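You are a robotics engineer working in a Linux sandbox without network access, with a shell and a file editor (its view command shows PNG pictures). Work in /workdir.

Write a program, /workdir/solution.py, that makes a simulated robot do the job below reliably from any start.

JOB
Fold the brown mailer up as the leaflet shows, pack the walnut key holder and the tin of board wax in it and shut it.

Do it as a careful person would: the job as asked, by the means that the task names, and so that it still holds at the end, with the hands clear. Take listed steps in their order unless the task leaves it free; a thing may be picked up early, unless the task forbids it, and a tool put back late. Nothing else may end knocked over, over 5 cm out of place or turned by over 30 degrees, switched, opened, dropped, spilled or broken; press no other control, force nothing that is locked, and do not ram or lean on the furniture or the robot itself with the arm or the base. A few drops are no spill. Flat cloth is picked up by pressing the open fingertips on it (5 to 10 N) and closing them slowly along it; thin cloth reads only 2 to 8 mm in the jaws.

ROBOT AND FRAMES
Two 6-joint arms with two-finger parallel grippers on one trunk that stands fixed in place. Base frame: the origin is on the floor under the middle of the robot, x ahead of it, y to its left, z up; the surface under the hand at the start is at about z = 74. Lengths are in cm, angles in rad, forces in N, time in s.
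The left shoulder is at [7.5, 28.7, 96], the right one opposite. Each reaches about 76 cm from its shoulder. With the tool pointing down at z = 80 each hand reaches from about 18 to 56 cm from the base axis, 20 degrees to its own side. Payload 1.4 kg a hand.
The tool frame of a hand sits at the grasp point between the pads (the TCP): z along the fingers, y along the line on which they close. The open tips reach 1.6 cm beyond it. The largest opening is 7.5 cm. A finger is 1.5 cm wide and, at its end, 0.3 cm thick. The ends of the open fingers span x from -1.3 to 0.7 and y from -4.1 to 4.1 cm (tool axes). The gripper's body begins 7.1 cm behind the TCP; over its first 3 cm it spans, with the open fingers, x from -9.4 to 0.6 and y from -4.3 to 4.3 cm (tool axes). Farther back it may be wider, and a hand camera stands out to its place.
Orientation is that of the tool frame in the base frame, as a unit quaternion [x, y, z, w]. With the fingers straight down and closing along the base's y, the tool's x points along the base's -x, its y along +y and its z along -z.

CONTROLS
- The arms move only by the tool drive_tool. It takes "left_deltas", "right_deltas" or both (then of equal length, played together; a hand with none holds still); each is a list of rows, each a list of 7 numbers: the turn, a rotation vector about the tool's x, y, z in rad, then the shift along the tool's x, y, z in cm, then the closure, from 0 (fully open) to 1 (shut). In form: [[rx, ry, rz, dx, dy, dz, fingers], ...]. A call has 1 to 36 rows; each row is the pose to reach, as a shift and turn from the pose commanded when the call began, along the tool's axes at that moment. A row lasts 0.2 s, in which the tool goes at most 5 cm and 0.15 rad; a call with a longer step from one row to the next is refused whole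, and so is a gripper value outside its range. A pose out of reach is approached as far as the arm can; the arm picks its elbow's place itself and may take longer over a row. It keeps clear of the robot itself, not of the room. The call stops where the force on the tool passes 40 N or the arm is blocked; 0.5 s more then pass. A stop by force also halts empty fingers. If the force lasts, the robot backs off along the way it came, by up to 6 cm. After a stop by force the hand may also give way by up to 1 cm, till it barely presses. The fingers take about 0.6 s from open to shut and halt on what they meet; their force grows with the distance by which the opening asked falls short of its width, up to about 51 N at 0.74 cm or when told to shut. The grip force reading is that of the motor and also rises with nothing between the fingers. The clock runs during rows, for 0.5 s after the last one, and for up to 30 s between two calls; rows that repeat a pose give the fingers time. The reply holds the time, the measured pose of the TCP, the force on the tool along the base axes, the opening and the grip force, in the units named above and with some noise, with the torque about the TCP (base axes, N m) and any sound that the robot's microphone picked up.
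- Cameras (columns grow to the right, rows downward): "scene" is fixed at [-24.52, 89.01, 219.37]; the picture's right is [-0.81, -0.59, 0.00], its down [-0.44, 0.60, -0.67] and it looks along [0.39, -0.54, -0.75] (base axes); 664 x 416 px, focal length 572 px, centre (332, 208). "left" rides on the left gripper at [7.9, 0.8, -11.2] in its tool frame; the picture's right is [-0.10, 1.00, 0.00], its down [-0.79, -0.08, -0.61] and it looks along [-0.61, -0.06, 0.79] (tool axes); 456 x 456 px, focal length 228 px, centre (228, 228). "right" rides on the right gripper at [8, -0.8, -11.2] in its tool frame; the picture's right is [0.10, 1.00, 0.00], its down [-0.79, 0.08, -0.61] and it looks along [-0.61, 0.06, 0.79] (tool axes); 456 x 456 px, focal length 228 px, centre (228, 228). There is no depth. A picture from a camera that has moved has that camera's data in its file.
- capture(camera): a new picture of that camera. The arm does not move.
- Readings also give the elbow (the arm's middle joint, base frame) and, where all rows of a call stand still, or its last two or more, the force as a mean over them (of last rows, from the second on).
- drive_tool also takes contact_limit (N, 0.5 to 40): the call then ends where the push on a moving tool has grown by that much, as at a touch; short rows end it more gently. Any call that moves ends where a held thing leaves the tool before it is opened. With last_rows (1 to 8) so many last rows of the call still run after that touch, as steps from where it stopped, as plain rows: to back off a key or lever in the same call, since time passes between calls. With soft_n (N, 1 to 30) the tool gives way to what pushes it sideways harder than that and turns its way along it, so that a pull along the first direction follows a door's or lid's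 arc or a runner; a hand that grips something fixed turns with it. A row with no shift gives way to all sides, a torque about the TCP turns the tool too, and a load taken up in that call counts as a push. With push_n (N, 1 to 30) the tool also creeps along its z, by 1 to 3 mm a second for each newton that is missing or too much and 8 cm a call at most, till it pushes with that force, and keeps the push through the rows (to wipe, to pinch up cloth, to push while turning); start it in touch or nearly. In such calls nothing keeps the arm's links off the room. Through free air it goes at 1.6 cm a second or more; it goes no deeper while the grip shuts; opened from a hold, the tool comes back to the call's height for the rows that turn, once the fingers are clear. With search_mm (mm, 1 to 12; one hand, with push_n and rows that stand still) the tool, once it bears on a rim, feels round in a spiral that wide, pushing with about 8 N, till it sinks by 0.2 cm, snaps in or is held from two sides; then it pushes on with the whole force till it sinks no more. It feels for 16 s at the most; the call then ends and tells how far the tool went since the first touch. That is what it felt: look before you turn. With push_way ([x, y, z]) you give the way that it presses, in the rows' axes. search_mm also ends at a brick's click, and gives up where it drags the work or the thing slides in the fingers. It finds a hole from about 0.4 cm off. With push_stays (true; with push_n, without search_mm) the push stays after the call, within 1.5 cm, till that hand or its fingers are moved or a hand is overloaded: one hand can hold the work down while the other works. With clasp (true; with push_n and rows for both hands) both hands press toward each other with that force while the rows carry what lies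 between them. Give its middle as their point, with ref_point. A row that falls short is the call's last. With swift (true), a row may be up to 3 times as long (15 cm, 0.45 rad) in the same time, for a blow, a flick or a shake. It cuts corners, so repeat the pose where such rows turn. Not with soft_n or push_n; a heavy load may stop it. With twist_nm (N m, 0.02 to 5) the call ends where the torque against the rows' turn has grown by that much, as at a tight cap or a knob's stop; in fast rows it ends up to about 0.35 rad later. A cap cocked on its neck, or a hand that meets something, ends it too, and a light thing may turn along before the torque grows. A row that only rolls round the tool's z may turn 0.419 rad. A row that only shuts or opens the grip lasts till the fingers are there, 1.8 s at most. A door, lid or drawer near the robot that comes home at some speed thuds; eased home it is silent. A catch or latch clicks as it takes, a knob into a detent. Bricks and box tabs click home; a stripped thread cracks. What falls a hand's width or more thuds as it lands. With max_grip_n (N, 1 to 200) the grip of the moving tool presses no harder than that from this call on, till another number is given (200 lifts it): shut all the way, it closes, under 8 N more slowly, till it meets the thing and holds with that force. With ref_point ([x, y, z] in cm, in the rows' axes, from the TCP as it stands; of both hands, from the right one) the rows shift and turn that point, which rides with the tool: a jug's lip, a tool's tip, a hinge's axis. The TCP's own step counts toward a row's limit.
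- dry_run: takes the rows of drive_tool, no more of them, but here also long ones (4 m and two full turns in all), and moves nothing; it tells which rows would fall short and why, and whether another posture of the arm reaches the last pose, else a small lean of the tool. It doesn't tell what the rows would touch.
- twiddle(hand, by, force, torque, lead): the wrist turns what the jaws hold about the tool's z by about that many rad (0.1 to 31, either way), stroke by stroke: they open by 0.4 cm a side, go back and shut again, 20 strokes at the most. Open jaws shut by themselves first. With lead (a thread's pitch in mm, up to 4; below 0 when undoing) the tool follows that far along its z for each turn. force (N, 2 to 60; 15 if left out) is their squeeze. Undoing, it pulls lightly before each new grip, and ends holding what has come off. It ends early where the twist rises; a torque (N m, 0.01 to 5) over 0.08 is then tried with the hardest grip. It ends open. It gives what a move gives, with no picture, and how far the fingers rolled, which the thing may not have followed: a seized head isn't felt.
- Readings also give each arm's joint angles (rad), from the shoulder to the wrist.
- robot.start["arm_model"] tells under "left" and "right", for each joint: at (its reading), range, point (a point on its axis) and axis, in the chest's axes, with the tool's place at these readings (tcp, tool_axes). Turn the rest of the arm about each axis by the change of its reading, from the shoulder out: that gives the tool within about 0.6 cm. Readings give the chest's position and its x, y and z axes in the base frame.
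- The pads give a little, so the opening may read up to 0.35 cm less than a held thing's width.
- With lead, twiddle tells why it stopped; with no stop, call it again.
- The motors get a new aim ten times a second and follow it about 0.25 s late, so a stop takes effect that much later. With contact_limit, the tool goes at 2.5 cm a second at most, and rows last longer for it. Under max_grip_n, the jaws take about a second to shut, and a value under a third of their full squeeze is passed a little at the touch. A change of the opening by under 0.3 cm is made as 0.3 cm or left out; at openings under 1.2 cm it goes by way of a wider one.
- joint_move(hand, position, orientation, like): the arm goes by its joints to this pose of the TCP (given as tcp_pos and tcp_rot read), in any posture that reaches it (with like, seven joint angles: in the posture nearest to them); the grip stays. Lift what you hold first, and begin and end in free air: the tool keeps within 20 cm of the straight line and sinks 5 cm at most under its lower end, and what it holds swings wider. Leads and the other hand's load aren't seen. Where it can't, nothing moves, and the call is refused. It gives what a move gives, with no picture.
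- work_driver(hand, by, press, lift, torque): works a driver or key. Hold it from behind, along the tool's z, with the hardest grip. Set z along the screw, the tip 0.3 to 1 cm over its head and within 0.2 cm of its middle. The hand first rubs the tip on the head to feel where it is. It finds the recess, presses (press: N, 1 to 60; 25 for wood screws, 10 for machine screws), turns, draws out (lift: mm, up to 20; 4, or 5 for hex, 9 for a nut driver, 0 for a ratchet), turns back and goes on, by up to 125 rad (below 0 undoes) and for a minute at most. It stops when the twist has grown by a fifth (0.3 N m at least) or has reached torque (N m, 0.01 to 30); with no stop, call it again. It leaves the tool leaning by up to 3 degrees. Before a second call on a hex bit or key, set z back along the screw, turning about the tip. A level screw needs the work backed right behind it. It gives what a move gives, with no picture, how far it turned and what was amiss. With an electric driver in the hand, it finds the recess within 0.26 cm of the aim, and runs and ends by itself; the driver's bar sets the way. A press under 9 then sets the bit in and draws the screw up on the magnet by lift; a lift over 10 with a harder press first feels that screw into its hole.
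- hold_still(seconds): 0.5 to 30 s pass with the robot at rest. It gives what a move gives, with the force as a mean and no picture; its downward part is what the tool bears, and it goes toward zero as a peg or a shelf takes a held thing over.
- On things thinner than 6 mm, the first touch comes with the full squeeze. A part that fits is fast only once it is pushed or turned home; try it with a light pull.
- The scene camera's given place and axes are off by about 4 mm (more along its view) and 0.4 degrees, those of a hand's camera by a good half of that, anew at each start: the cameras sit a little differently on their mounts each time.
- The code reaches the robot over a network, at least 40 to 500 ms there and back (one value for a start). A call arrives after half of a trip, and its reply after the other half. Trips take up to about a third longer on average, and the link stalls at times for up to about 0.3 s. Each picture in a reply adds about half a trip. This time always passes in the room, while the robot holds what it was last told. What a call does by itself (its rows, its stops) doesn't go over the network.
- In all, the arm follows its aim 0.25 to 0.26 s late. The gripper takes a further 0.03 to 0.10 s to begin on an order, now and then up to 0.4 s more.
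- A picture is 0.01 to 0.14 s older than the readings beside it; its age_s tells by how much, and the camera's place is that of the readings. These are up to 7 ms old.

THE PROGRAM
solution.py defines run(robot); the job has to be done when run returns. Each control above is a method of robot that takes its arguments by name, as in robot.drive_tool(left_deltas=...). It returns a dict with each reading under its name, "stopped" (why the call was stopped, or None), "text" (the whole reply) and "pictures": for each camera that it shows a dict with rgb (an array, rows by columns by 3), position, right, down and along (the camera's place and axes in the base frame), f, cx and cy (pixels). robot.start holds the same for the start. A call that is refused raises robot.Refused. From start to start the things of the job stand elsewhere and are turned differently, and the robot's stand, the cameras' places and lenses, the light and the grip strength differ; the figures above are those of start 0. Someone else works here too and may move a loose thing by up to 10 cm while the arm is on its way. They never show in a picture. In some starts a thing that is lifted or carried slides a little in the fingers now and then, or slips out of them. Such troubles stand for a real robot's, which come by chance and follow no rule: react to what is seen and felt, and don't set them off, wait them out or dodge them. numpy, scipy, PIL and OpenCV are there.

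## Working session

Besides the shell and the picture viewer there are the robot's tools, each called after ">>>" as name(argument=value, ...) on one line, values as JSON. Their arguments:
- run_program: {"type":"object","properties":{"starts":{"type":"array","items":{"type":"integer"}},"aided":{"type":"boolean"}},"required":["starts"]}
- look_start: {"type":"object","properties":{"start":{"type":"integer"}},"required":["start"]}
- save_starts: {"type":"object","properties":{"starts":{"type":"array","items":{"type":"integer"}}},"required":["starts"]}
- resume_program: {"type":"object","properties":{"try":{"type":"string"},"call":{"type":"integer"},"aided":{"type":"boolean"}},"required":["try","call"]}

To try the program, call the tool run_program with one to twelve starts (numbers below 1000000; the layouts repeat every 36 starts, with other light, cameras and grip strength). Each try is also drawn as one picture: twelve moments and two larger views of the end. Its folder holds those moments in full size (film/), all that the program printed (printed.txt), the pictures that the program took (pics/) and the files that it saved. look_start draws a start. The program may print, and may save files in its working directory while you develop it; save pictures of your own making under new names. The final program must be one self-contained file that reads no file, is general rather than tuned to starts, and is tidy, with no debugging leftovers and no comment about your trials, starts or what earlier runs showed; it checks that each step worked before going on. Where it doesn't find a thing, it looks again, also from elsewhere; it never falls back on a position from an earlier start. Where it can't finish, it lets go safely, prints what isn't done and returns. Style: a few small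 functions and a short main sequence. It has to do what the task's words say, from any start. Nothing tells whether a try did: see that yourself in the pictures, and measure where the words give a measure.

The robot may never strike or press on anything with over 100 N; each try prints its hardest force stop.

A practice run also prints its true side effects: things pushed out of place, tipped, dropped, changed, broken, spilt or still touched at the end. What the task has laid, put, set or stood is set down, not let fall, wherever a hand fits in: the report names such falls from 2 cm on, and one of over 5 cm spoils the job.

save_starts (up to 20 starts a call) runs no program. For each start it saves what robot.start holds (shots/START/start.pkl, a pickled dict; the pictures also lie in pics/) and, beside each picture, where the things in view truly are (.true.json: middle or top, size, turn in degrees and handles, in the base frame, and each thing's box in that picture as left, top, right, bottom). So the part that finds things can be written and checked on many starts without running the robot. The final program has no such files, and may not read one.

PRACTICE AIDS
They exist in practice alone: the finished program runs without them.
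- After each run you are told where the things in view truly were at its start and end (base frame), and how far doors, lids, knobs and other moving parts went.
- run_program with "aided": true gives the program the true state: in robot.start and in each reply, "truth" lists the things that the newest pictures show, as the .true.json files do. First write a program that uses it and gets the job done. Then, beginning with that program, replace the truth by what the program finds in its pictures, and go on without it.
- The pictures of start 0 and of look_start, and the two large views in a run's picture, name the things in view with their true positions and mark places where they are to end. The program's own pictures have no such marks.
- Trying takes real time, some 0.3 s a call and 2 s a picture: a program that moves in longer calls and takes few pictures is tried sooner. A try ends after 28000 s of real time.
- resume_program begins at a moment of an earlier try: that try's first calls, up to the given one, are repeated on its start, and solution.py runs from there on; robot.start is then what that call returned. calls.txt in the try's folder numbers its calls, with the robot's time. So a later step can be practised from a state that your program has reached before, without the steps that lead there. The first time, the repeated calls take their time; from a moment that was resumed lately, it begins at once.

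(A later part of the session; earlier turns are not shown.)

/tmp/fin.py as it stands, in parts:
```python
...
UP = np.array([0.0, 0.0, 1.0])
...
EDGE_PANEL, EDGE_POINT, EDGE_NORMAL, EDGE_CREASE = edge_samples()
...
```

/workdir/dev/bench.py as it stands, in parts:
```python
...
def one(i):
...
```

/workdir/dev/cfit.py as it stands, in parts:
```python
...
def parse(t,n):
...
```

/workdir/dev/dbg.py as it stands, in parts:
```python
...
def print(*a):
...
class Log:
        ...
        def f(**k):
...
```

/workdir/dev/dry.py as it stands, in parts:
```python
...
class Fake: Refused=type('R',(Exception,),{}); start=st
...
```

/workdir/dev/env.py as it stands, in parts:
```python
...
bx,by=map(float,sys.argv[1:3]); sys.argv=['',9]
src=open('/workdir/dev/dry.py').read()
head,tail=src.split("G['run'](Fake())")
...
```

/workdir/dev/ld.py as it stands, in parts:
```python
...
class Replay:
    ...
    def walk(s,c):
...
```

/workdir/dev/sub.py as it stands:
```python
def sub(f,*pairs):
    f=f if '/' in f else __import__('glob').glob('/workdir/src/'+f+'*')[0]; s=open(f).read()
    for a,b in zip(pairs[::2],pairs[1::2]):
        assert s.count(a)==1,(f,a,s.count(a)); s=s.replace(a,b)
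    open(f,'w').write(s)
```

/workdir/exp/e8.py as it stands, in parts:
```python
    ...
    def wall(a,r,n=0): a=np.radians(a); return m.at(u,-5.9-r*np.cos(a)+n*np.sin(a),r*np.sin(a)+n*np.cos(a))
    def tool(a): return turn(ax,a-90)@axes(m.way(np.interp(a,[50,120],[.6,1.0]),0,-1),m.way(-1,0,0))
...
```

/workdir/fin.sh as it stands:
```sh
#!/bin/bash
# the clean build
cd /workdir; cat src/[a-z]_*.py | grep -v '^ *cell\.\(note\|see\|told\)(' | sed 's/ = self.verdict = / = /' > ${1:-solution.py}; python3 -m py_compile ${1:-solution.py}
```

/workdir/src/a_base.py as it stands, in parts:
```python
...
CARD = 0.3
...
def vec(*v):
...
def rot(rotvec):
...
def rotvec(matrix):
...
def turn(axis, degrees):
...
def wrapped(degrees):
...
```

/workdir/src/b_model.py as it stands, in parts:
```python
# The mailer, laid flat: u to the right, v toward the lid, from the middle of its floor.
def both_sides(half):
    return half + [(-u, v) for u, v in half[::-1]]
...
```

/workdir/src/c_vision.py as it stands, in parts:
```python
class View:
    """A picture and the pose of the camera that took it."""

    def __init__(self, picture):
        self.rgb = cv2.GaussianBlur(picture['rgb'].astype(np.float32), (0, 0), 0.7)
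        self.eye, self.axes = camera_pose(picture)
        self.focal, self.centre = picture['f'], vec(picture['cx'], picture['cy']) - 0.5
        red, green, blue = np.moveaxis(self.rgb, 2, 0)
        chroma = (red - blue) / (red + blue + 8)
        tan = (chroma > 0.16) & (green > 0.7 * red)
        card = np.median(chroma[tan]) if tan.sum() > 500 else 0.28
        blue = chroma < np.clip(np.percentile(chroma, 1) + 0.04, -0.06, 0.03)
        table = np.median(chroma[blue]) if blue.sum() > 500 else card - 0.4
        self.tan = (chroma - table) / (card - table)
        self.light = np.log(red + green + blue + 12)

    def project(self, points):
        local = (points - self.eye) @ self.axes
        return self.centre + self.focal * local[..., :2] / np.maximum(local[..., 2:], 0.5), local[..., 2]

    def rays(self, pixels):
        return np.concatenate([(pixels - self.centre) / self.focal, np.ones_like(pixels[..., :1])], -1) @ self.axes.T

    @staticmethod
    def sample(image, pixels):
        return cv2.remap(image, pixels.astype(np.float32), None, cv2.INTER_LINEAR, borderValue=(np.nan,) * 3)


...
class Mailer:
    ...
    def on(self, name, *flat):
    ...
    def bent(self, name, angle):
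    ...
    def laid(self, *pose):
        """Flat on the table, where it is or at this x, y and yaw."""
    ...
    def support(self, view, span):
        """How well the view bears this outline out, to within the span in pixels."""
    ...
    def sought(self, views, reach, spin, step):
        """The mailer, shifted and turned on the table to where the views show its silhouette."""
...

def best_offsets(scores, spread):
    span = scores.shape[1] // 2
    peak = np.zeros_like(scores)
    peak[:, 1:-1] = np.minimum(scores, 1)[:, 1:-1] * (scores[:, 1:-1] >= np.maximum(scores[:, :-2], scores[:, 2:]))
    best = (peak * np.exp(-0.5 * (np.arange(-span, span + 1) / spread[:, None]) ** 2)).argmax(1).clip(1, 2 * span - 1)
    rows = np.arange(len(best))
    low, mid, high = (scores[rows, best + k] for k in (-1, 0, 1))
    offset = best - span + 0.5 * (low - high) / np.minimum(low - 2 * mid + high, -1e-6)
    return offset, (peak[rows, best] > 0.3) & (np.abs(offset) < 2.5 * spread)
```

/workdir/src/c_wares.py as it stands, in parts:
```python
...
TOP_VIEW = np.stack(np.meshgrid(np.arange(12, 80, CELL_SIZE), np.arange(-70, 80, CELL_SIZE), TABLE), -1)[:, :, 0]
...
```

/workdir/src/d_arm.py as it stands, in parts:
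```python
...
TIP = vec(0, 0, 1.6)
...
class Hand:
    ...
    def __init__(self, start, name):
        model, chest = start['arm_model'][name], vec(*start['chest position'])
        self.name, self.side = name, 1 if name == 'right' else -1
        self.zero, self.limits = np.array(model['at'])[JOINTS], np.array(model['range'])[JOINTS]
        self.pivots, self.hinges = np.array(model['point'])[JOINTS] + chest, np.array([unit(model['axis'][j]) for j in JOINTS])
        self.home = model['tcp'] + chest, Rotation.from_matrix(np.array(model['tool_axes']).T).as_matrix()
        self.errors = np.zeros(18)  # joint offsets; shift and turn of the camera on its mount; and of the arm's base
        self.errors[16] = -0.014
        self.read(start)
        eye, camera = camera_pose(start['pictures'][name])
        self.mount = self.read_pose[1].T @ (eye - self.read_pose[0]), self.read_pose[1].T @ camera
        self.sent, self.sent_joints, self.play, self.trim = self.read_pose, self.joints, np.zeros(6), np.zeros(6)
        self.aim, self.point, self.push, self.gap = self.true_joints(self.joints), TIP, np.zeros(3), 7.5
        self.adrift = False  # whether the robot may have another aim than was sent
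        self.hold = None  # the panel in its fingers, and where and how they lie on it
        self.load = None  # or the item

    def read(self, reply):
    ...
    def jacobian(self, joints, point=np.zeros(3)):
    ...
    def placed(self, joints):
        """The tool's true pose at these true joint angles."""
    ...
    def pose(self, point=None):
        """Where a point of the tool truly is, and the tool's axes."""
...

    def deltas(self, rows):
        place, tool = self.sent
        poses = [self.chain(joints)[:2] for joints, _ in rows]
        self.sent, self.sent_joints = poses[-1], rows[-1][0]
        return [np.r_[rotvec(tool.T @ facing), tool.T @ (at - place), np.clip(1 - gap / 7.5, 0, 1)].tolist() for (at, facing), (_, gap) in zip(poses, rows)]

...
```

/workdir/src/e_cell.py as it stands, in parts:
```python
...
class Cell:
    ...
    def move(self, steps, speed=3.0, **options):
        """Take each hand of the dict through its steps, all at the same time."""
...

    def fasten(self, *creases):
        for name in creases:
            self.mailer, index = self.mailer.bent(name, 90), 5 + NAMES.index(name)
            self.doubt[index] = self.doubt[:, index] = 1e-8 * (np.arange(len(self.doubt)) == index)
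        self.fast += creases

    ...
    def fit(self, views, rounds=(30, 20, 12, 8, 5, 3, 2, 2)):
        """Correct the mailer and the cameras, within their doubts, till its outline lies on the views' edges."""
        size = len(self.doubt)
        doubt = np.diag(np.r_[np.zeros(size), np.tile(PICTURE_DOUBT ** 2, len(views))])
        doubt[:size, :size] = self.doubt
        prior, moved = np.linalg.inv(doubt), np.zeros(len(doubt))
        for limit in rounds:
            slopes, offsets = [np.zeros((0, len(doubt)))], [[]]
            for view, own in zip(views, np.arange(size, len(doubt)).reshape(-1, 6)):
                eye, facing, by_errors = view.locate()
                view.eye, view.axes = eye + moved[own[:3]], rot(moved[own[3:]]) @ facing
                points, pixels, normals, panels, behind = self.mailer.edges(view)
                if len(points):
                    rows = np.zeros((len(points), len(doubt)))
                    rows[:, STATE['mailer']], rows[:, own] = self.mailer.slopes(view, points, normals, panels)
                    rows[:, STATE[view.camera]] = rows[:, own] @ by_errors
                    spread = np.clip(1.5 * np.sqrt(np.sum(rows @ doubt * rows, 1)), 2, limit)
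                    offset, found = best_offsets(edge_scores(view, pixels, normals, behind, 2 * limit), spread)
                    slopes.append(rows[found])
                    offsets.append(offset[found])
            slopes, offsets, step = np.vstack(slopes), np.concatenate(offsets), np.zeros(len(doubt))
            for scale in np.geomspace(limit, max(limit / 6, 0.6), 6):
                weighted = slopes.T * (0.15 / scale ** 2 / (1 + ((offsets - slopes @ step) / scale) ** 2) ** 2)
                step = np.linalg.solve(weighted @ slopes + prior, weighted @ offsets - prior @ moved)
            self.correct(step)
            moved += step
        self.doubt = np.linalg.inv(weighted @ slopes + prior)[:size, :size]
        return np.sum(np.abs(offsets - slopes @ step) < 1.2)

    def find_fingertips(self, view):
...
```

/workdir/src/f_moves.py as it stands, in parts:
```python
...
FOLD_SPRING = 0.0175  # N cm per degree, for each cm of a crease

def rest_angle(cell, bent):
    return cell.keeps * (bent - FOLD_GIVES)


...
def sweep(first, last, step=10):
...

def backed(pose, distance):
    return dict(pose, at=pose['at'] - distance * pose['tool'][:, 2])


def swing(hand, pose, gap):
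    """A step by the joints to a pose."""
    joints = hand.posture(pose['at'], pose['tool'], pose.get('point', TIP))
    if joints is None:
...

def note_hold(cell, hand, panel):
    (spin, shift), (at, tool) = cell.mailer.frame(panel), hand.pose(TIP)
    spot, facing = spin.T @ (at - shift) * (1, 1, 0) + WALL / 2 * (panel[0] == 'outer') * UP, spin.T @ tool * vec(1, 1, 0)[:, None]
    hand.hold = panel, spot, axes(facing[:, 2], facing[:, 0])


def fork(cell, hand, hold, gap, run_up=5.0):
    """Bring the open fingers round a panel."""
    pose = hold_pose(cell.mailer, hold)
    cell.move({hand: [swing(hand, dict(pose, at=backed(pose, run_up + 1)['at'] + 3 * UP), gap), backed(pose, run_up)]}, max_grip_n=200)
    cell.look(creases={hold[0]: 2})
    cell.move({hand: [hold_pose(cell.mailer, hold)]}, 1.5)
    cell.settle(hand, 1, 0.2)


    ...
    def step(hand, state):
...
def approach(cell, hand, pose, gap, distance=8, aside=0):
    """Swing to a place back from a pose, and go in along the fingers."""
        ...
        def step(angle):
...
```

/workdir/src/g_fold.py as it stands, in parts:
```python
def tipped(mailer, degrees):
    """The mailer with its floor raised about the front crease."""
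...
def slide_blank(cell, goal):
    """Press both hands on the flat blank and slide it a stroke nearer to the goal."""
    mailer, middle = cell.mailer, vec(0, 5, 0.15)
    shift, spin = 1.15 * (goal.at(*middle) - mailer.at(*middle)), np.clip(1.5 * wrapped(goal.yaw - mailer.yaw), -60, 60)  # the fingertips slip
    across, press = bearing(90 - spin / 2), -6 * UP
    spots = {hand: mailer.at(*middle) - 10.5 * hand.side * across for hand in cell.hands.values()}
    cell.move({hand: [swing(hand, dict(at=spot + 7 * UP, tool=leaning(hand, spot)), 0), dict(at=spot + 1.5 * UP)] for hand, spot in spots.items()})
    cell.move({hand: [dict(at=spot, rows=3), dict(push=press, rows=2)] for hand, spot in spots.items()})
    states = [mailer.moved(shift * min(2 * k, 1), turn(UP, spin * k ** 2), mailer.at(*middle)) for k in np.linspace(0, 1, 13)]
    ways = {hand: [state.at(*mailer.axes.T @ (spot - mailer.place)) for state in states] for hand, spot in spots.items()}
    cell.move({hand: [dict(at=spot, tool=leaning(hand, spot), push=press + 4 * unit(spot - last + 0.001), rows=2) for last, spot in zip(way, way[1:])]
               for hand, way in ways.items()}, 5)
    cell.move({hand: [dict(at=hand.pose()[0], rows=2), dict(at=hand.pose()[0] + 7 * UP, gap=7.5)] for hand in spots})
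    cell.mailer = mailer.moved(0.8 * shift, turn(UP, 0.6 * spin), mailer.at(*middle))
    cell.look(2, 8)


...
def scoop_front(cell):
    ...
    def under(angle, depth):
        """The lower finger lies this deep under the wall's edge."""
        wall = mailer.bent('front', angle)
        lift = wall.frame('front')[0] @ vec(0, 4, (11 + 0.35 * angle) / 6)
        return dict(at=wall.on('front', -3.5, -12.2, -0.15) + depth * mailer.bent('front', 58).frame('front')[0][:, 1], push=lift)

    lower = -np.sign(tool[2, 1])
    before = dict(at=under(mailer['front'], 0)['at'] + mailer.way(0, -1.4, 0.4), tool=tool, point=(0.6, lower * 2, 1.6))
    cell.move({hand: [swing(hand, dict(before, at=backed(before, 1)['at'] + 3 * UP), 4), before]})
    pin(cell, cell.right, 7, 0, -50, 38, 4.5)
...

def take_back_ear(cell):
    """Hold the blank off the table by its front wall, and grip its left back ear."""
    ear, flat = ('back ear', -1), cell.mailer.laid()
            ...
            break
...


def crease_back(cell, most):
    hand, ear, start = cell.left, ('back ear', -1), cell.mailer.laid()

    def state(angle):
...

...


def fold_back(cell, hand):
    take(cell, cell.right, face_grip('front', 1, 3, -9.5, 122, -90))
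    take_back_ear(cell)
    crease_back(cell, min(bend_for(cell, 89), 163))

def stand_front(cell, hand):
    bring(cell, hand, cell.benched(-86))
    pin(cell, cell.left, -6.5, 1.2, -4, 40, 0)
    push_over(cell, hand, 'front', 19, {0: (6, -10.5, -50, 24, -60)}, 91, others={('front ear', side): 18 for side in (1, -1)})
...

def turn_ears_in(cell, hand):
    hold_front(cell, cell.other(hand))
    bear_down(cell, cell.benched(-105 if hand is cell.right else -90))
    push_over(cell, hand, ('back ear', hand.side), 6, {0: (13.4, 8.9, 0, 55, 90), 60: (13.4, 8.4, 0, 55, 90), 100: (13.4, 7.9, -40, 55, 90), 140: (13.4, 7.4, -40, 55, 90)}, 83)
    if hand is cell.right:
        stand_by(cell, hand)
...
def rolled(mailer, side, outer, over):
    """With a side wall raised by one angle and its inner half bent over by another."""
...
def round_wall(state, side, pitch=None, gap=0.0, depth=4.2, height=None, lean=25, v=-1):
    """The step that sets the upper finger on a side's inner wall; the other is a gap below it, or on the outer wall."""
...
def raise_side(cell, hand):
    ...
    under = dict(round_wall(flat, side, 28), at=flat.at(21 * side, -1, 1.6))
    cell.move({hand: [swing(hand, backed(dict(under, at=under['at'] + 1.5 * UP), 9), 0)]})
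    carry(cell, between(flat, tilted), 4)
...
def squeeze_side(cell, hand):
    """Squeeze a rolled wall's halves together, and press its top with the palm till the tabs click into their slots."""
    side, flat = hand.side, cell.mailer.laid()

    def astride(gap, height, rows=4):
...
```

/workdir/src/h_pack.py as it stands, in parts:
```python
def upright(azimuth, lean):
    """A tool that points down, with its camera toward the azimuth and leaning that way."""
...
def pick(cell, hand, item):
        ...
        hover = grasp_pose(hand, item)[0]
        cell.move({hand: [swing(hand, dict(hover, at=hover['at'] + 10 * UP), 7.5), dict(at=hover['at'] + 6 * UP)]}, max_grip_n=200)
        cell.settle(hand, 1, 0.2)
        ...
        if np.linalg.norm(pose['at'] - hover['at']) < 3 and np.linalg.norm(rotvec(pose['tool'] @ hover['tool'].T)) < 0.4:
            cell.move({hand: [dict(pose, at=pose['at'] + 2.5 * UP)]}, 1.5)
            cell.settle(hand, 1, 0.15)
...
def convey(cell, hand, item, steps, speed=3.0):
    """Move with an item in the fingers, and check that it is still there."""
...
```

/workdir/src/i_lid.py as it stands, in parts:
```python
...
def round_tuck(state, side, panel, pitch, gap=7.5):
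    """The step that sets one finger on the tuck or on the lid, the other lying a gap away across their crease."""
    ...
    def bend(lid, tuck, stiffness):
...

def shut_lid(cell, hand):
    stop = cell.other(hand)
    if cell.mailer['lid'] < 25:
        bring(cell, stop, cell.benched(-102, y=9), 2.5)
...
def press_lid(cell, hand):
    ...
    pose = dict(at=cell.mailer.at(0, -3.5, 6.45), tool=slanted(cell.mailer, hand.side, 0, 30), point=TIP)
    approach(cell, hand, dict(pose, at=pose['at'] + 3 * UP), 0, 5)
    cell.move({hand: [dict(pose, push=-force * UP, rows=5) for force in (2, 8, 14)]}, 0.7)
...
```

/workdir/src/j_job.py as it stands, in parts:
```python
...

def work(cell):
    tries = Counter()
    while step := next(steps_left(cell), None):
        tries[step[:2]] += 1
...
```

```bash
cd /workdir && python3 - <<'E'
exec(open('dev/sub.py').read())
sub('g_', "dict(at=hand.pose()[0] + 7 * UP, gap=7.5)] for hand in spots})", "dict(at=hand.pose()[0] + 3 * UP, rows=3), dict(at=hand.pose()[0] + 7 * UP, gap=7.5)]\n               for hand in spots})  # fingers that opened in a slit would lift the blank")
sub('e_', "        return np.sum(np.abs(offsets - slopes @ step) < 1.2)\n", "")
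E
for r in runs/10[689]_* runs/113_*; do echo -n "$(basename $r | sed s/_start/:/) $(grep '== fold_tuck' $r/notes.txt | tail -1 | grep -o '\(Rw\|Lw\|tuck\)=[0-9/]*' | tr '\n' ' ')| "; done; echo
./fin.sh /tmp/f.py; python3 - <<'E'
import ast,re,collections
s=open('/tmp/f.py').read(); t=ast.parse(s)
words=collections.Counter(re.findall(r'[A-Za-z_]\w*',s))
for n in ast.walk(t):
    if isinstance(n,(ast.FunctionDef,ast.ClassDef)) and words[n.name]<2 : print('unused',n.name)
    if isinstance(n,ast.FunctionDef):
        names=collections.Counter(x.id for x in ast.walk(n) if isinstance(x,ast.Name) and isinstance(x.ctx,ast.Load))
        for a in n.args.args:
            if a.arg not in names and a.arg!='self': print('arg',n.name,a.arg)
        for x in ast.walk(n):
            if isinstance(x,ast.Name) and isinstance(x.ctx,ast.Store) and x.id not in names and x.id!='_': print('var',n.name,x.id)
        if n.args.defaults:
            calls=[c for c in ast.walk(t) if isinstance(c,ast.Call) and (getattr(c.func,'id',None)==n.name or getattr(c.func,'attr',None)==n.name)]
            args=[a.arg for a in n.args.args if a.arg!='self']
            for a in args[-len(n.args.defaults):]:
                if not any(len(c.args)>args.index(a) or any(k.arg in(a,None) for k in c.keywords) or any(isinstance(z,ast.Starred) for z in c.args) for c in calls): print('default only',n.name,a)
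for n in t.body:
    if isinstance(n,ast.Assign):
        for x in ast.walk(n.targets[0]):
            if isinstance(x,ast.Name) and words[x.id]<2: print('const',x.id)
print(len(s.split('\n')),max(map(len,s.split('\n'))),sum(len(l)>140 for l in s.split('\n')), sum(isinstance(n,ast.FunctionDef) for n in ast.walk(t)))
E
```

```text
106:10 tuck=61/52 Rw=86/96 Lw=97/95 | 106:13 tuck=45/51 Rw=92/102 Lw=95/95 | 106:2 | 106:26 | 106:33 tuck=51/50 Rw=88/96 Lw=100/102 | 106:6 tuck=54/51 Rw=93/102 Lw=97/102 | 108:0 tuck=55/50 Rw=93/95 Lw=98/96 | 108:2 tuck=60/51 Rw=100/102 Lw=103/102 | 108:3 tuck=51/51 Rw=92/95 Lw=92/94 | 108:4 tuck=53/51 Rw=95/96 Lw=96/95 | 108:7 | 108:8 tuck=51/50 Rw=94/102 Lw=103/102 | 109:11 tuck=57/49 Rw=91/95 Lw=105/102 | 109:12 tuck=59/49 Rw=93/95 Lw=101/102 | 109:14 | 109:15 tuck=45/51 Rw=86/95 Lw=95/95 | 109:16 tuck=44/51 Rw=90/95 Lw=94/95 | 109:17 tuck=52/50 Rw=89/95 Lw=91/95 | 109:43 tuck=52/49 Rw=87/95 Lw=92/95 | 109:9 tuck=51/51 Rw=91/102 Lw=92/95 | 113:14 tuck=57/49 Rw=98/102 Lw=103/102 | 113:18 tuck=51/50 Rw=92/95 Lw=100/102 | 113:19 tuck=53/49 Rw=90/96 Lw=97/95 | 113:20 tuck=56/51 Rw=88/95 Lw=96/95 | 113:22 tuck=60/50 Rw=93/102 Lw=97/97 | 113:23 tuck=46/51 Rw=90/95 Lw=96/95 | 113:24 tuck=57/52 Rw=91/102 Lw=92/96 | 113:25 tuck=54/50 Rw=86/95 Lw=104/102 | 
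default only edge_samples step
default only fork run_up
default only press_home most
default only push_over limit
arg fold_back hand
default only round_wall v
default only fold_tuck most
unused run
unused __getitem__
var sought score
var sought score
unused __str__
default only aimed point
default only fit rounds
1736 179 36 186
```

```bash
cd /workdir && awk 'length>140 {print FILENAME":"FNR": "$0}' src/*.py | grep -v 'cell.note'
```

```text
src/c_vision.py:32:     patch = np.exp(cv2.resize(view.light[corner[1]:corner[1] + 28, corner[0]:corner[0] + 25], None, fx=4, fy=4, interpolation=cv2.INTER_CUBIC))
src/c_vision.py:129:         seen = (~EDGE_CREASE | (np.abs(self.angles[EDGE_PANEL]) > 40)) & (depth > 3) & (pixels > -margin).all(1) & (pixels < vec(*view.tan.shape[::-1]) - 1 + margin).all(1)
src/c_vision.py:148:         return [(view.eye + depth * view.rays(pixels + side * normals * np.maximum(width * view.focal / depth, 2.5)))[~behind] for side in (-1, 1)]
src/c_vision.py:155:         inside, outside, lit, beside = (view.sample(image, view.project(points)[0][None])[0] for image in (view.tan, view.light) for points in (inner, outer))
src/c_wares.py:43:         return self.outlined(own) or self.place is not None and self.outlined(own | glare & (np.linalg.norm(TOP_VIEW - self.place, axis=2) < self.size[0] / 2 + 3))
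src/d_arm.py:61:             error, slope = np.r_[place + tool @ TIP - tip, cv2.Rodrigues(tool @ facing.T)[0].ravel()], np.vstack([np.cross(hinges, tip - pivots).T, hinges.T])
src/d_arm.py:74:         weights = [(2, pivots[1:3].mean(0), 13), (3, pivots[2:4].mean(0), 10), (4, pivots[3:5].mean(0), 4.5), (6, place + tool @ vec(-4, 0, -10), 10)]
src/d_arm.py:95:         return min((joints for joints, reached in found if reached), key=lambda joints: np.abs(self.placed(joints)[1] - tool).sum(), default=None)
src/d_arm.py:130:         return eye, tool @ rot(self.errors[9:12]) @ self.mount[1], np.hstack([self.jacobian(joints, offset), np.kron(np.eye(2), tool), by_base])
src/d_arm.py:176:         return [np.r_[rotvec(tool.T @ facing), tool.T @ (at - place), np.clip(1 - gap / 7.5, 0, 1)].tolist() for (at, facing), (_, gap) in zip(poses, rows)]
src/e_cell.py:164:                 self.mailer = guesses[np.argmax([sum(guess.support(view, span) for view in views) for guess in guesses] - 1.5 * ((angles - expected[name]) / doubts[name]) ** 2)]
src/e_cell.py:202:         guesses = [lambda mailer, some=some: mailer.laid(42, 6, 0).sought(some, 26, 180, 2).sought(some, 2, 6, 1) for some in [views] + [[view] for view in views]]
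src/f_moves.py:127:     force = length * FOLD_SPRING * max(state[panel] - max(rest, rest_angle(cell, state[panel])), 0) / np.linalg.norm(np.cross(axis, touch - point))
src/f_moves.py:134:     cell.move({hand: [swing(hand, dict(far, at=far['at'] + cell.mailer.way(2 * hand.side, -aside, 1)), gap), far, backed(pose, 2)]}, max_grip_n=200)
src/g_fold.py:15:     shift, spin = 1.15 * (goal.at(*middle) - mailer.at(*middle)), np.clip(1.5 * wrapped(goal.yaw - mailer.yaw), -60, 60)  # the fingertips slip
src/g_fold.py:18:     cell.move({hand: [swing(hand, dict(at=spot + 7 * UP, tool=leaning(hand, spot)), 0), dict(at=spot + 1.5 * UP)] for hand, spot in spots.items()})
src/g_fold.py:22:     cell.move({hand: [dict(at=spot, tool=leaning(hand, spot), push=press + 4 * unit(spot - last + 0.001), rows=2) for last, spot in zip(way, way[1:])]
src/g_fold.py:41:     cell.move({hand: [dict(point=(0, inner * (hand.width / 2 + 0.1), 1.6), push=press, rows=3), dict(tool=turn(crease, 6) @ tool, push=press)]}, 1)
src/g_fold.py:167:         return tipped(swung, np.interp(angle, (0, 50, 90, 130), (22, 8, 5, 0))).bent('back', angle).bent(ear, np.interp(angle, (0, 40, 100, 160), (25, 20, 0, -33)))
src/g_fold.py:200:     push_over(cell, hand, ('back ear', hand.side), 6, {0: (13.4, 8.9, 0, 55, 90), 60: (13.4, 8.4, 0, 55, 90), 100: (13.4, 7.9, -40, 55, 90), 140: (13.4, 7.4, -40, 55, 90)}, 83)
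src/g_fold.py:204:     push_over(cell, hand, ('front ear', hand.side), 6, {0: (13.8, -8.6, -22, 45, 0), 90: (13.8, -8.2, -22, 45, 0), 148: (13.8, -7.8, 0, 45, 0)}, 83)
src/g_fold.py:264:     tilted = flat.moved(spin=turn(flat.way(0, -side, 0), 10), about=flat.at(-9.8 * side, 0, 0)).bent(('outer', -side), flat['outer', -side] + 10 * (flat['outer', -side] < 45))
src/g_fold.py:271:     cell.move({hand: [dict(under, at=under['at'] + flat.way(4 * side, 0, 0.5)), under, round_wall(rolled(flat, side, 20, 10), side, 28)]}, 1.5)
src/g_fold.py:283:     way = (20, 0, 2.5, 14), (24, 0, 0.8, 12), (32, 0, 0.6, 12), (40, 0, 0.8, 12), (50, 3.3, 2.2, 20), (60, 6, 2.4, 25), (70, 7.3, 2.4, 25), (80, 7.3, 2.4, 25)
src/g_fold.py:284:     cell.move({hand: [dict(round_wall(rolled(flat, side, a, 0.4 * a), side, 27, gap, depth, lean=lean), rows=2) for a, gap, depth, lean in way]}, 1.5)
src/g_fold.py:292:     steps = [dict(at=rolled(flat, side, a, 0).on(('outer', side), 13.6 * side, -1, -CARD), tool=tool, point=TIP - vec(0, 3.75, 0) * np.sign(tool[2, 1]), rows=2)
src/g_fold.py:307:         return dict(round_wall(rolled(flat, side, 90, angle), side, depth=depth, height=height), push=-np.interp(angle, (40, 90), (0, 4)) * UP, rows=2)
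src/g_fold.py:310:     cell.move({hand: [step(a) for a in sweep(45 if sprung else 15, 95)] + [dict(on_top, push=-force * UP, rows=5) for force in (4, 14)] + [step(a) for a in sweep(120, 150)]}, 1.5)
src/g_fold.py:324:     cell.move({hand: [astride(3.3, 2.9, 2), astride(2.3, 3.2, 1), astride(1.6, 3.5, 1), astride(0, 4.3, 3)]}, 1.5)  # rising, so as to lift the tabs off the floor
src/g_fold.py:345:         cell.move({hand: [dict(at=hand.aimed()[0] + 3 * UP, gap=0), swing(hand, dict(pose, at=pose['at'] + 5 * UP), 0), dict(pose, at=pose['at'] + 2 * UP)]})
src/h_pack.py:112:     convey(cell, hand, item, [dict(at=cell.mailer.at(20 * hand.side, -5, 9.5)), dict(at=cell.mailer.at(10 * hand.side, -6, 9.5), tool=tool), dict(at=cell.mailer.at(0, -3, 9.5))])
src/i_lid.py:63:     states = [start.bent('tuck', start['tuck'] - 15)] + [start.bent('tuck', start['tuck'] + 10).bent('lid', a) for a in sweep(start['lid'] - 8, 48)]
src/i_lid.py:82:         pose = round_tuck(state, hand.side, 'tuck', state['lid'] + state['tuck'] / 2 - 92, 0.5 + 6.6 * np.cos(np.radians(state['tuck'] / 2)))
src/i_lid.py:87:         cell.move({hand: [step(state, stiffness) for state in states], stop: [dict(push=cell.mailer.way(0, (rest - tuck) / 30, 0), rows=2 * len(states))]}, 1.5)
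src/i_lid.py:122:     cell.move({hand: [dict(round_tuck(cell.mailer.bent('lid', a), hand.side, 'lid', 26, 4.5), push=-2 * UP) for a in sweep(76, 90, 5)]}, 1.5)
src/j_job.py:11:         cell.move({hand: [dict(at=vec(x, middle - hand.side * y, z), tool=turn((0, -1, 0), lean) @ turn((hand.side, 0, 0), 0.6 * lean) @ upright(180 + hand.side * yaw, 0))]
```

```bash
cd /workdir && grep -n "def drive_tool" -A3 dev/dry.py | cut -c1-200; tail -5 dev/dry.py | cut -c1-220; rm -rf src_bak_113; cp -r src src_bak_113
```

```text
class V: camera='left'; locate=lambda s:(0,0,0)
C.look=look; C.search=search; C.move=move; C.fit=lambda *a,**k:100; C.find_fingertips=lambda *a:0; C.picture=lambda *a:clock.__setitem__(1,clock[1]+1) or V()
def note(c,tag,h=None): m=c.mailer; tag.startswith('==') and print(tag,m.place.round(1),round(m.yaw))
C.note=note; G['TableMap'].__init__=tm; G['Item'].spotted=lambda s,v:True; G['Log'].save=lambda s:0; G['DRY']=True; _t=C.told; C.told=lambda c,w,i=None:i or _t(c,w)
G['run'](Fake()); print('dry time %.0f s, %d pictures'%tuple(clock))
```

```bash
cd /workdir && cat > dev/hash.py <<'E'
# hash.py START : a checksum of all that a dry run sends
import hashlib,sys
s=open('/workdir/dev/dry.py').read().replace("G['run'](Fake())","""H=hashlib.md5(); _d=G['Hand'].deltas
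def _deltas(h,rows): d=_d(h,rows); H.update((np.round(d,4)+0.0).tobytes()); return d
G['Hand'].deltas=_deltas; G['run'](Fake()); print('HASH',H.hexdigest())""")
exec(s)
E
(python3 dev/hash.py 9 | grep HASH &  python3 dev/hash.py 5 | grep HASH; wait) | sort > /tmp/h0; cat /tmp/h0
python3 - <<'E'
exec(open('dev/sub.py').read())
def head(f,title):
    s=open(f).read(); open(f,'w').write(f'# ---- {title}\n\n'+s)
s=open('src/a_base.py').read()
open('src/a_base.py','w').write('''"""Fold the brown mailer as its leaflet shows, pack the key holder and the tin in it, and shut it.

A hinged model of the card is fitted to the cameras' pictures, together with the errors of the arms.
Every move is laid out on that model, and what the model shows after each step decides the next one.
Lengths are in cm, forces in N, and angles in degrees unless rad is named.
"""
'''+s)
sub('b_','# The mailer, laid flat: u to the right, v toward the lid, from the middle of its floor.\n','# ---- The mailer, laid flat: u to the right, v toward the lid, from the middle of its floor\n\n')
head('src/c_vision.py','Seeing the mailer'); head('src/c_wares.py','Seeing the table and the things to be packed'); head('src/d_arm.py','The arms')
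head('src/e_cell.py','Moving and looking'); head('src/f_moves.py','Holding, carrying and bending the card'); head('src/g_fold.py','Folding the walls')
head('src/h_pack.py','Packing'); head('src/i_lid.py','Shutting the lid'); head('src/j_job.py','The job')
sub('c_v',
"""    patch = np.exp(cv2.resize(view.light[corner[1]:corner[1] + 28, corner[0]:corner[0] + 25], None, fx=4, fy=4, interpolation=cv2.INTER_CUBIC))
""","""    patch = view.light[corner[1]:corner[1] + 28, corner[0]:corner[0] + 25]
    patch = np.exp(cv2.resize(patch, None, fx=4, fy=4, interpolation=cv2.INTER_CUBIC))
""",
"""        seen = (~EDGE_CREASE | (np.abs(self.angles[EDGE_PANEL]) > 40)) & (depth > 3) & (pixels > -margin).all(1) & (pixels < vec(*view.tan.shape[::-1]) - 1 + margin).all(1)
        keep = np.flatnonzero(seen)
""","""        framed = (depth > 3) & (pixels > -margin).all(1) & (pixels < vec(*view.tan.shape[::-1]) - 1 + margin).all(1)
        keep = np.flatnonzero(framed & (~EDGE_CREASE | (np.abs(self.angles[EDGE_PANEL]) > 40)))
""",
"""        return [(view.eye + depth * view.rays(pixels + side * normals * np.maximum(width * view.focal / depth, 2.5)))[~behind] for side in (-1, 1)]
""","""        outward = normals * np.maximum(width * view.focal / depth, 2.5)
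        return [(view.eye + depth * view.rays(pixels + side * outward))[~behind] for side in (-1, 1)]
""",
"""        inside, outside, lit, beside = (view.sample(image, view.project(points)[0][None])[0] for image in (view.tan, view.light) for points in (inner, outer))
""","""        pixels = view.project(np.array([inner, outer]))[0]
        (inside, outside), (lit, beside) = view.sample(view.tan, pixels), view.sample(view.light, pixels)
""",
'''    """A picture and the pose of the camera that took it."""''','''    """A picture and its camera's pose. Its tan is 0 on the blue table and 1 on the card."""''',
'''def best_offsets(scores, spread):
''','''def best_offsets(scores, spread):
    """For each point, the offset of the nearest good edge, and whether there is one."""
''')
sub('c_w',"""        return self.outlined(own) or self.place is not None and self.outlined(own | glare & (np.linalg.norm(TOP_VIEW - self.place, axis=2) < self.size[0] / 2 + 3))

    def outlined(self, mask):
""",'''        near = self.place is not None and np.linalg.norm(TOP_VIEW - self.place, axis=2) < self.size[0] / 2 + 3
        return self.outlined(own) or self.outlined(own | glare & near)

    def outlined(self, mask):
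        """Take the item's place from a patch of its size in this top view, if there is one."""
''')
sub('d_',"""            error, slope = np.r_[place + tool @ TIP - tip, cv2.Rodrigues(tool @ facing.T)[0].ravel()], np.vstack([np.cross(hinges, tip - pivots).T, hinges.T])
""","""            error = np.r_[place + tool @ TIP - tip, cv2.Rodrigues(tool @ facing.T)[0].ravel()]
            slope = np.vstack([np.cross(hinges, tip - pivots).T, hinges.T])
""",
"""        weights = [(2, pivots[1:3].mean(0), 13), (3, pivots[2:4].mean(0), 10), (4, pivots[3:5].mean(0), 4.5), (6, place + tool @ vec(-4, 0, -10), 10)]
""","""        middles = pivots[1:3].mean(0), pivots[2:4].mean(0), pivots[3:5].mean(0), place + tool @ vec(-4, 0, -10)
        weights = zip((2, 3, 4, 6), middles, (13, 10, 4.5, 10))
""",
"""        return min((joints for joints, reached in found if reached), key=lambda joints: np.abs(self.placed(joints)[1] - tool).sum(), default=None)
""","""        found = [joints for joints, reached in found if reached]
        return min(found, key=lambda joints: np.abs(self.placed(joints)[1] - tool).sum(), default=None)
""",
"""        return eye, tool @ rot(self.errors[9:12]) @ self.mount[1], np.hstack([self.jacobian(joints, offset), np.kron(np.eye(2), tool), by_base])
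""","""        by_errors = np.hstack([self.jacobian(joints, offset), np.kron(np.eye(2), tool), by_base])
        return eye, tool @ rot(self.errors[9:12]) @ self.mount[1], by_errors
""",
"""        return [np.r_[rotvec(tool.T @ facing), tool.T @ (at - place), np.clip(1 - gap / 7.5, 0, 1)].tolist() for (at, facing), (_, gap) in zip(poses, rows)]
""","""        return [np.r_[rotvec(tool.T @ facing), tool.T @ (at - place), np.clip(1 - gap / 7.5, 0, 1)].tolist()
                for (at, facing), (_, gap) in zip(poses, rows)]
""",
"        self.errors[16] = -0.014\n","        self.errors[16] = -0.014  # rad, the base's pitch till pictures tell better\n",
"    def deltas(self, rows):\n",'    def deltas(self, rows):\n        """The rows in the form that the robot takes."""\n')
sub('e_',"""                self.mailer = guesses[np.argmax([sum(guess.support(view, span) for view in views) for guess in guesses] - 1.5 * ((angles - expected[name]) / doubts[name]) ** 2)]
""","""                support = [sum(guess.support(view, span) for view in views) for guess in guesses]
                self.mailer = guesses[np.argmax(support - 1.5 * ((angles - expected[name]) / doubts[name]) ** 2)]
""",
"""        guesses = [lambda mailer, some=some: mailer.laid(42, 6, 0).sought(some, 26, 180, 2).sought(some, 2, 6, 1) for some in [views] + [[view] for view in views]]
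""","""        guesses = [lambda mailer, some=some: mailer.laid(42, 6, 0).sought(some, 26, 180, 2).sought(some, 2, 6, 1)
                   for some in [views] + [[view] for view in views]]
""",
"    def fasten(self, *creases):\n",'    def fasten(self, *creases):\n        """Take these creases to be square from now on."""\n')
sub('f_',"""    force = length * FOLD_SPRING * max(state[panel] - max(rest, rest_angle(cell, state[panel])), 0) / np.linalg.norm(np.cross(axis, touch - point))
""","""    strain = max(state[panel] - max(rest, rest_angle(cell, state[panel])), 0)
    force = length * FOLD_SPRING * strain / np.linalg.norm(np.cross(axis, touch - point))
""",
"""    cell.move({hand: [swing(hand, dict(far, at=far['at'] + cell.mailer.way(2 * hand.side, -aside, 1)), gap), far, backed(pose, 2)]}, max_grip_n=200)
""","""    outside = dict(far, at=far['at'] + cell.mailer.way(2 * hand.side, -aside, 1))
    cell.move({hand: [swing(hand, outside, gap), far, backed(pose, 2)]}, max_grip_n=200)
""",
"def backed(pose, distance):\n    return dict(pose, at=pose['at'] - distance * pose['tool'][:, 2])\n",
"def backed(pose, distance):\n    return dict(pose, at=pose['at'] - distance * pose['tool'][:, 2])\n\n\ndef above(pose, height):\n    return dict(pose, at=pose['at'] + height * UP)\n",
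"swing(hand, dict(pose, at=backed(pose, run_up + 1)['at'] + 3 * UP), gap), backed(pose, run_up)]","swing(hand, above(backed(pose, 6), 3), gap), backed(pose, 5)]",
"def fork(cell, hand, hold, gap, run_up=5.0):","def fork(cell, hand, hold, gap):",
"def note_hold(cell, hand, panel):\n",'def note_hold(cell, hand, panel):\n    """Note where and how the shut fingers lie on a panel."""\n',
"def rest_angle(cell, bent):\n",'def rest_angle(cell, bent):\n    """The angle to which a crease springs back from this bend."""\n')
sub('g_',"""    shift, spin = 1.15 * (goal.at(*middle) - mailer.at(*middle)), np.clip(1.5 * wrapped(goal.yaw - mailer.yaw), -60, 60)  # the fingertips slip
""","""    shift = 1.15 * (goal.at(*middle) - mailer.at(*middle))  # more than is needed, as the fingertips slip
    spin = np.clip(1.5 * wrapped(goal.yaw - mailer.yaw), -60, 60)
""",
"""dict(at=spot + 1.5 * UP)] for hand, spot in spots.items()})""","""dict(at=spot + 1.5 * UP)]
               for hand, spot in spots.items()})""",
"""rows=2) for last, spot in zip(way, way[1:])]
               for hand, way in ways.items()}, 5)""","""rows=2)
                      for last, spot in zip(way, way[1:])] for hand, way in ways.items()}, 5)""",
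"""push=press, rows=3), dict(tool=turn(crease, 6) @ tool, push=press)]}, 1)""","""push=press, rows=3),
                      dict(tool=turn(crease, 6) @ tool, push=press)]}, 1)""",
"swing(hand, dict(before, at=backed(before, 1)['at'] + 3 * UP), 4)","swing(hand, above(backed(before, 1), 3), 4)",
"""        return tipped(swung, np.interp(angle, (0, 50, 90, 130), (22, 8, 5, 0))).bent('back', angle).bent(ear, np.interp(angle, (0, 40, 100, 160), (25, 20, 0, -33)))
""","""        raised = tipped(swung, np.interp(angle, (0, 50, 90, 130), (22, 8, 5, 0)))
        return raised.bent('back', angle).bent(ear, np.interp(angle, (0, 40, 100, 160), (25, 20, 0, -33)))
""",
"def crease_back(cell, most):\n",'def crease_back(cell, most):\n    """Bend the back wall far over by its held ear, and let it come back upright."""\n',
"def fold_back(cell, hand):\n",'def fold_back(cell, hand):\n    """Hand the blank over from its front wall to a back ear, and crease the back wall."""\n',
"    take_back_ear(cell)\n    crease_back(cell, min","    take_back_ear(cell)\n    crease_back(cell, hand, min",
"def crease_back(cell, most):","def crease_back(cell, hand, most):",
"    hand, ear, start = cell.left, ('back ear', -1), cell.mailer.laid()\n","    ear, start = ('back ear', -1), cell.mailer.laid()\n",
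"def stand_front(cell, hand):\n",'def stand_front(cell, hand):\n    """Push the front wall over once more, so that it stands upright."""\n',
"def turn_ears_in(cell, hand):\n",'''def turn_ears_in(cell, hand):
    """Push in both ears at the hand's side, while the other hand holds the front wall."""
    back_way = {0: (13.4, 8.9, 0, 55, 90), 60: (13.4, 8.4, 0, 55, 90), 100: (13.4, 7.9, -40, 55, 90), 140: (13.4, 7.4, -40, 55, 90)}
    front_way = {0: (13.8, -8.6, -22, 45, 0), 90: (13.8, -8.2, -22, 45, 0), 148: (13.8, -7.8, 0, 45, 0)}
''',
"6, {0: (13.4, 8.9, 0, 55, 90), 60: (13.4, 8.4, 0, 55, 90), 100: (13.4, 7.9, -40, 55, 90), 140: (13.4, 7.4, -40, 55, 90)}, 83)","6, back_way, 83)",
"6, {0: (13.8, -8.6, -22, 45, 0), 90: (13.8, -8.2, -22, 45, 0), 148: (13.8, -7.8, 0, 45, 0)}, 83)","6, front_way, 83)",
"""about=flat.at(-9.8 * side, 0, 0)).bent(('outer', -side), flat""","""about=flat.at(-9.8 * side, 0, 0))
    tilted = tilted.bent(('outer', -side), flat""",
"backed(dict(under, at=under['at'] + 1.5 * UP), 9)","backed(above(under, 1.5), 9)",
"""    cell.move({hand: [dict(under, at=under['at'] + flat.way(4 * side, 0, 0.5)), under, round_wall(rolled(flat, side, 20, 10), side, 28)]}, 1.5)
""","""    outside = dict(under, at=under['at'] + flat.way(4 * side, 0, 0.5))
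    cell.move({hand: [outside, under, round_wall(rolled(flat, side, 20, 10), side, 28)]}, 1.5)
""",
"""(40, 0, 0.8, 12), (50, 3.3, 2.2, 20), (60, 6, 2.4, 25), (70, 7.3, 2.4, 25), (80, 7.3, 2.4, 25)
""","""(40, 0, 0.8, 12),
           (50, 3.3, 2.2, 20), (60, 6, 2.4, 25), (70, 7.3, 2.4, 25), (80, 7.3, 2.4, 25))
""","    way = (20, 0, 2.5, 14)","    way = ((20, 0, 2.5, 14)",
"""lean=lean), rows=2) for a, gap, depth, lean in way]}, 1.5)""","""lean=lean), rows=2)
                      for a, gap, depth, lean in way]}, 1.5)""",
"""    steps = [dict(at=rolled(flat, side, a, 0).on(('outer', side), 13.6 * side, -1, -CARD), tool=tool, point=TIP - vec(0, 3.75, 0) * np.sign(tool[2, 1]), rows=2)
""","""    lower = TIP - vec(0, 3.75, 0) * np.sign(tool[2, 1])
    steps = [dict(at=rolled(flat, side, a, 0).on(('outer', side), 13.6 * side, -1, -CARD), tool=tool, point=lower, rows=2)
""",
"""        return dict(round_wall(rolled(flat, side, 90, angle), side, depth=depth, height=height), push=-np.interp(angle, (40, 90), (0, 4)) * UP, rows=2)
""","""        push = -np.interp(angle, (40, 90), (0, 4)) * UP
        return dict(round_wall(rolled(flat, side, 90, angle), side, depth=depth, height=height), push=push, rows=2)
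""",
"""    cell.move({hand: [step(a) for a in sweep(45 if sprung else 15, 95)] + [dict(on_top, push=-force * UP, rows=5) for force in (4, 14)] + [step(a) for a in sweep(120, 150)]}, 1.5)
""","""    flatten = [dict(on_top, push=-force * UP, rows=5) for force in (4, 14)]
    cell.move({hand: [step(a) for a in sweep(45 if sprung else 15, 95)] + flatten + [step(a) for a in sweep(120, 150)]}, 1.5)
""",
"""  # rising, so as to lift the tabs off the floor
""","\n",
'''    """Squeeze a rolled wall's halves together, and press its top with the palm till the tabs click into their slots."""''',
'''    """Squeeze a rolled wall's halves together, and press its top with the palm till the tabs click into their slots.

    The fingers rise as they shut, which lifts the tabs over the floor."""''',
"swing(hand, dict(pose, at=pose['at'] + 5 * UP), 0), dict(pose, at=pose['at'] + 2 * UP)]","swing(hand, above(pose, 5), 0), above(pose, 2)]")
sub('h_',"""    convey(cell, hand, item, [dict(at=cell.mailer.at(20 * hand.side, -5, 9.5)), dict(at=cell.mailer.at(10 * hand.side, -6, 9.5), tool=tool), dict(at=cell.mailer.at(0, -3, 9.5))])
""","""    beside, corner, over = (cell.mailer.at(u * hand.side, ahead, 9.5) for u, ahead in ((20, -5), (10, -6), (0, -3)))
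    convey(cell, hand, item, [dict(at=beside), dict(at=corner, tool=tool), dict(at=over)])
""",
"swing(hand, dict(hover, at=hover['at'] + 10 * UP), 7.5)","swing(hand, above(hover, 10), 7.5)",
"[dict(pose, at=pose['at'] + 2.5 * UP)]","[above(pose, 2.5)]")
sub('i_',"""    states = [start.bent('tuck', start['tuck'] - 15)] + [start.bent('tuck', start['tuck'] + 10).bent('lid', a) for a in sweep(start['lid'] - 8, 48)]
""","""    pressed = start.bent('tuck', start['tuck'] + 10)
    states = [start.bent('tuck', start['tuck'] - 15)] + [pressed.bent('lid', a) for a in sweep(start['lid'] - 8, 48)]
""",
"""        pose = round_tuck(state, hand.side, 'tuck', state['lid'] + state['tuck'] / 2 - 92, 0.5 + 6.6 * np.cos(np.radians(state['tuck'] / 2)))
""","""        half = state['tuck'] / 2
        pose = round_tuck(state, hand.side, 'tuck', state['lid'] + half - 92, 0.5 + 6.6 * np.cos(np.radians(half)))
""",
"""for state in states], stop: [dict(""","""for state in states],
                   stop: [dict(""",
"""    cell.move({hand: [dict(round_tuck(cell.mailer.bent('lid', a), hand.side, 'lid', 26, 4.5), push=-2 * UP) for a in sweep(76, 90, 5)]}, 1.5)
""","""    states = [cell.mailer.bent('lid', a) for a in sweep(76, 90, 5)]
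    cell.move({hand: [dict(round_tuck(state, hand.side, 'lid', 26, 4.5), push=-2 * UP) for state in states]}, 1.5)
""",
"def shut_lid(cell, hand):\n",'def shut_lid(cell, hand):\n    """Bring the lid down with the tuck behind the front wall. Only then does it stay shut when let go."""\n',
"approach(cell, hand, dict(pose, at=pose['at'] + 3 * UP), 0, 5)","approach(cell, hand, above(pose, 3), 0, 5)")
sub('j_',"""        cell.move({hand: [dict(at=vec(x, middle - hand.side * y, z), tool=turn((0, -1, 0), lean) @ turn((hand.side, 0, 0), 0.6 * lean) @ upright(180 + hand.side * yaw, 0))]
                   for hand in cell.hands.values()})
""","""        tools = {hand: turn((0, -1, 0), lean) @ turn((hand.side, 0, 0), 0.6 * lean) @ upright(180 + hand.side * yaw, 0)
                 for hand in cell.hands.values()}
        cell.move({hand: [dict(at=vec(x, middle - hand.side * y, z), tool=tool)] for hand, tool in tools.items()})
""",
"def work(cell):\n",'def work(cell):\n    """Do the first step that is left, again and again, till none is."""\n')
E
(python3 dev/hash.py 9 | grep 'HASH\|Error' &  python3 dev/hash.py 5 | grep 'HASH\|Error'; wait) | sort > /tmp/h1; cat /tmp/h1; awk 'length>140 {print FILENAME":"FNR}' src/*.py; python3 dev/se.py 113_start14 | cut -c1-160 | head -2;  python3 dev/low.py 113_start20
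```

```text
HASH 9424de2650bc4294a152b269a4598583
HASH ce899d680fb8ec188330e33ace4ae93c
HASH 9424de2650bc4294a152b269a4598583
HASH ce899d680fb8ec188330e33ace4ae93c
['left', 'right', 'scene'] [36.    6.   74.15] -180.0 [35.34  4.19 74.15] -176.74844695419705 -> [35.34  4.19 74.15] -176.74844695419705 0.98 3
['left'] [36.    4.   74.15] -180.0 [35.32  4.17 74.15] -176.66890037754393 -> [35.32  4.17 74.15] -176.66890037754393 0.98 1
113_start20 94 mean 0.912 low:  | wrong: 471:tuck_in<s:lid18
```

```bash
cd /workdir && cat fin.sh && ./fin.sh && wc -l solution.py && python3 -c "import ast;ast.parse(open('solution.py').read())" && grep -n "RESUME\|truth\|note(\|open(" solution.py | cut -c1-200
```

```text
#!/bin/bash
# the clean build
cd /workdir; cat src/[a-z]_*.py | grep -v '^ *cell\.\(note\|see\|told\)(' | sed 's/ = self.verdict = / = /' > ${1:-solution.py}; python3 -m py_compile ${1:-solution.py}
1810 solution.py
```

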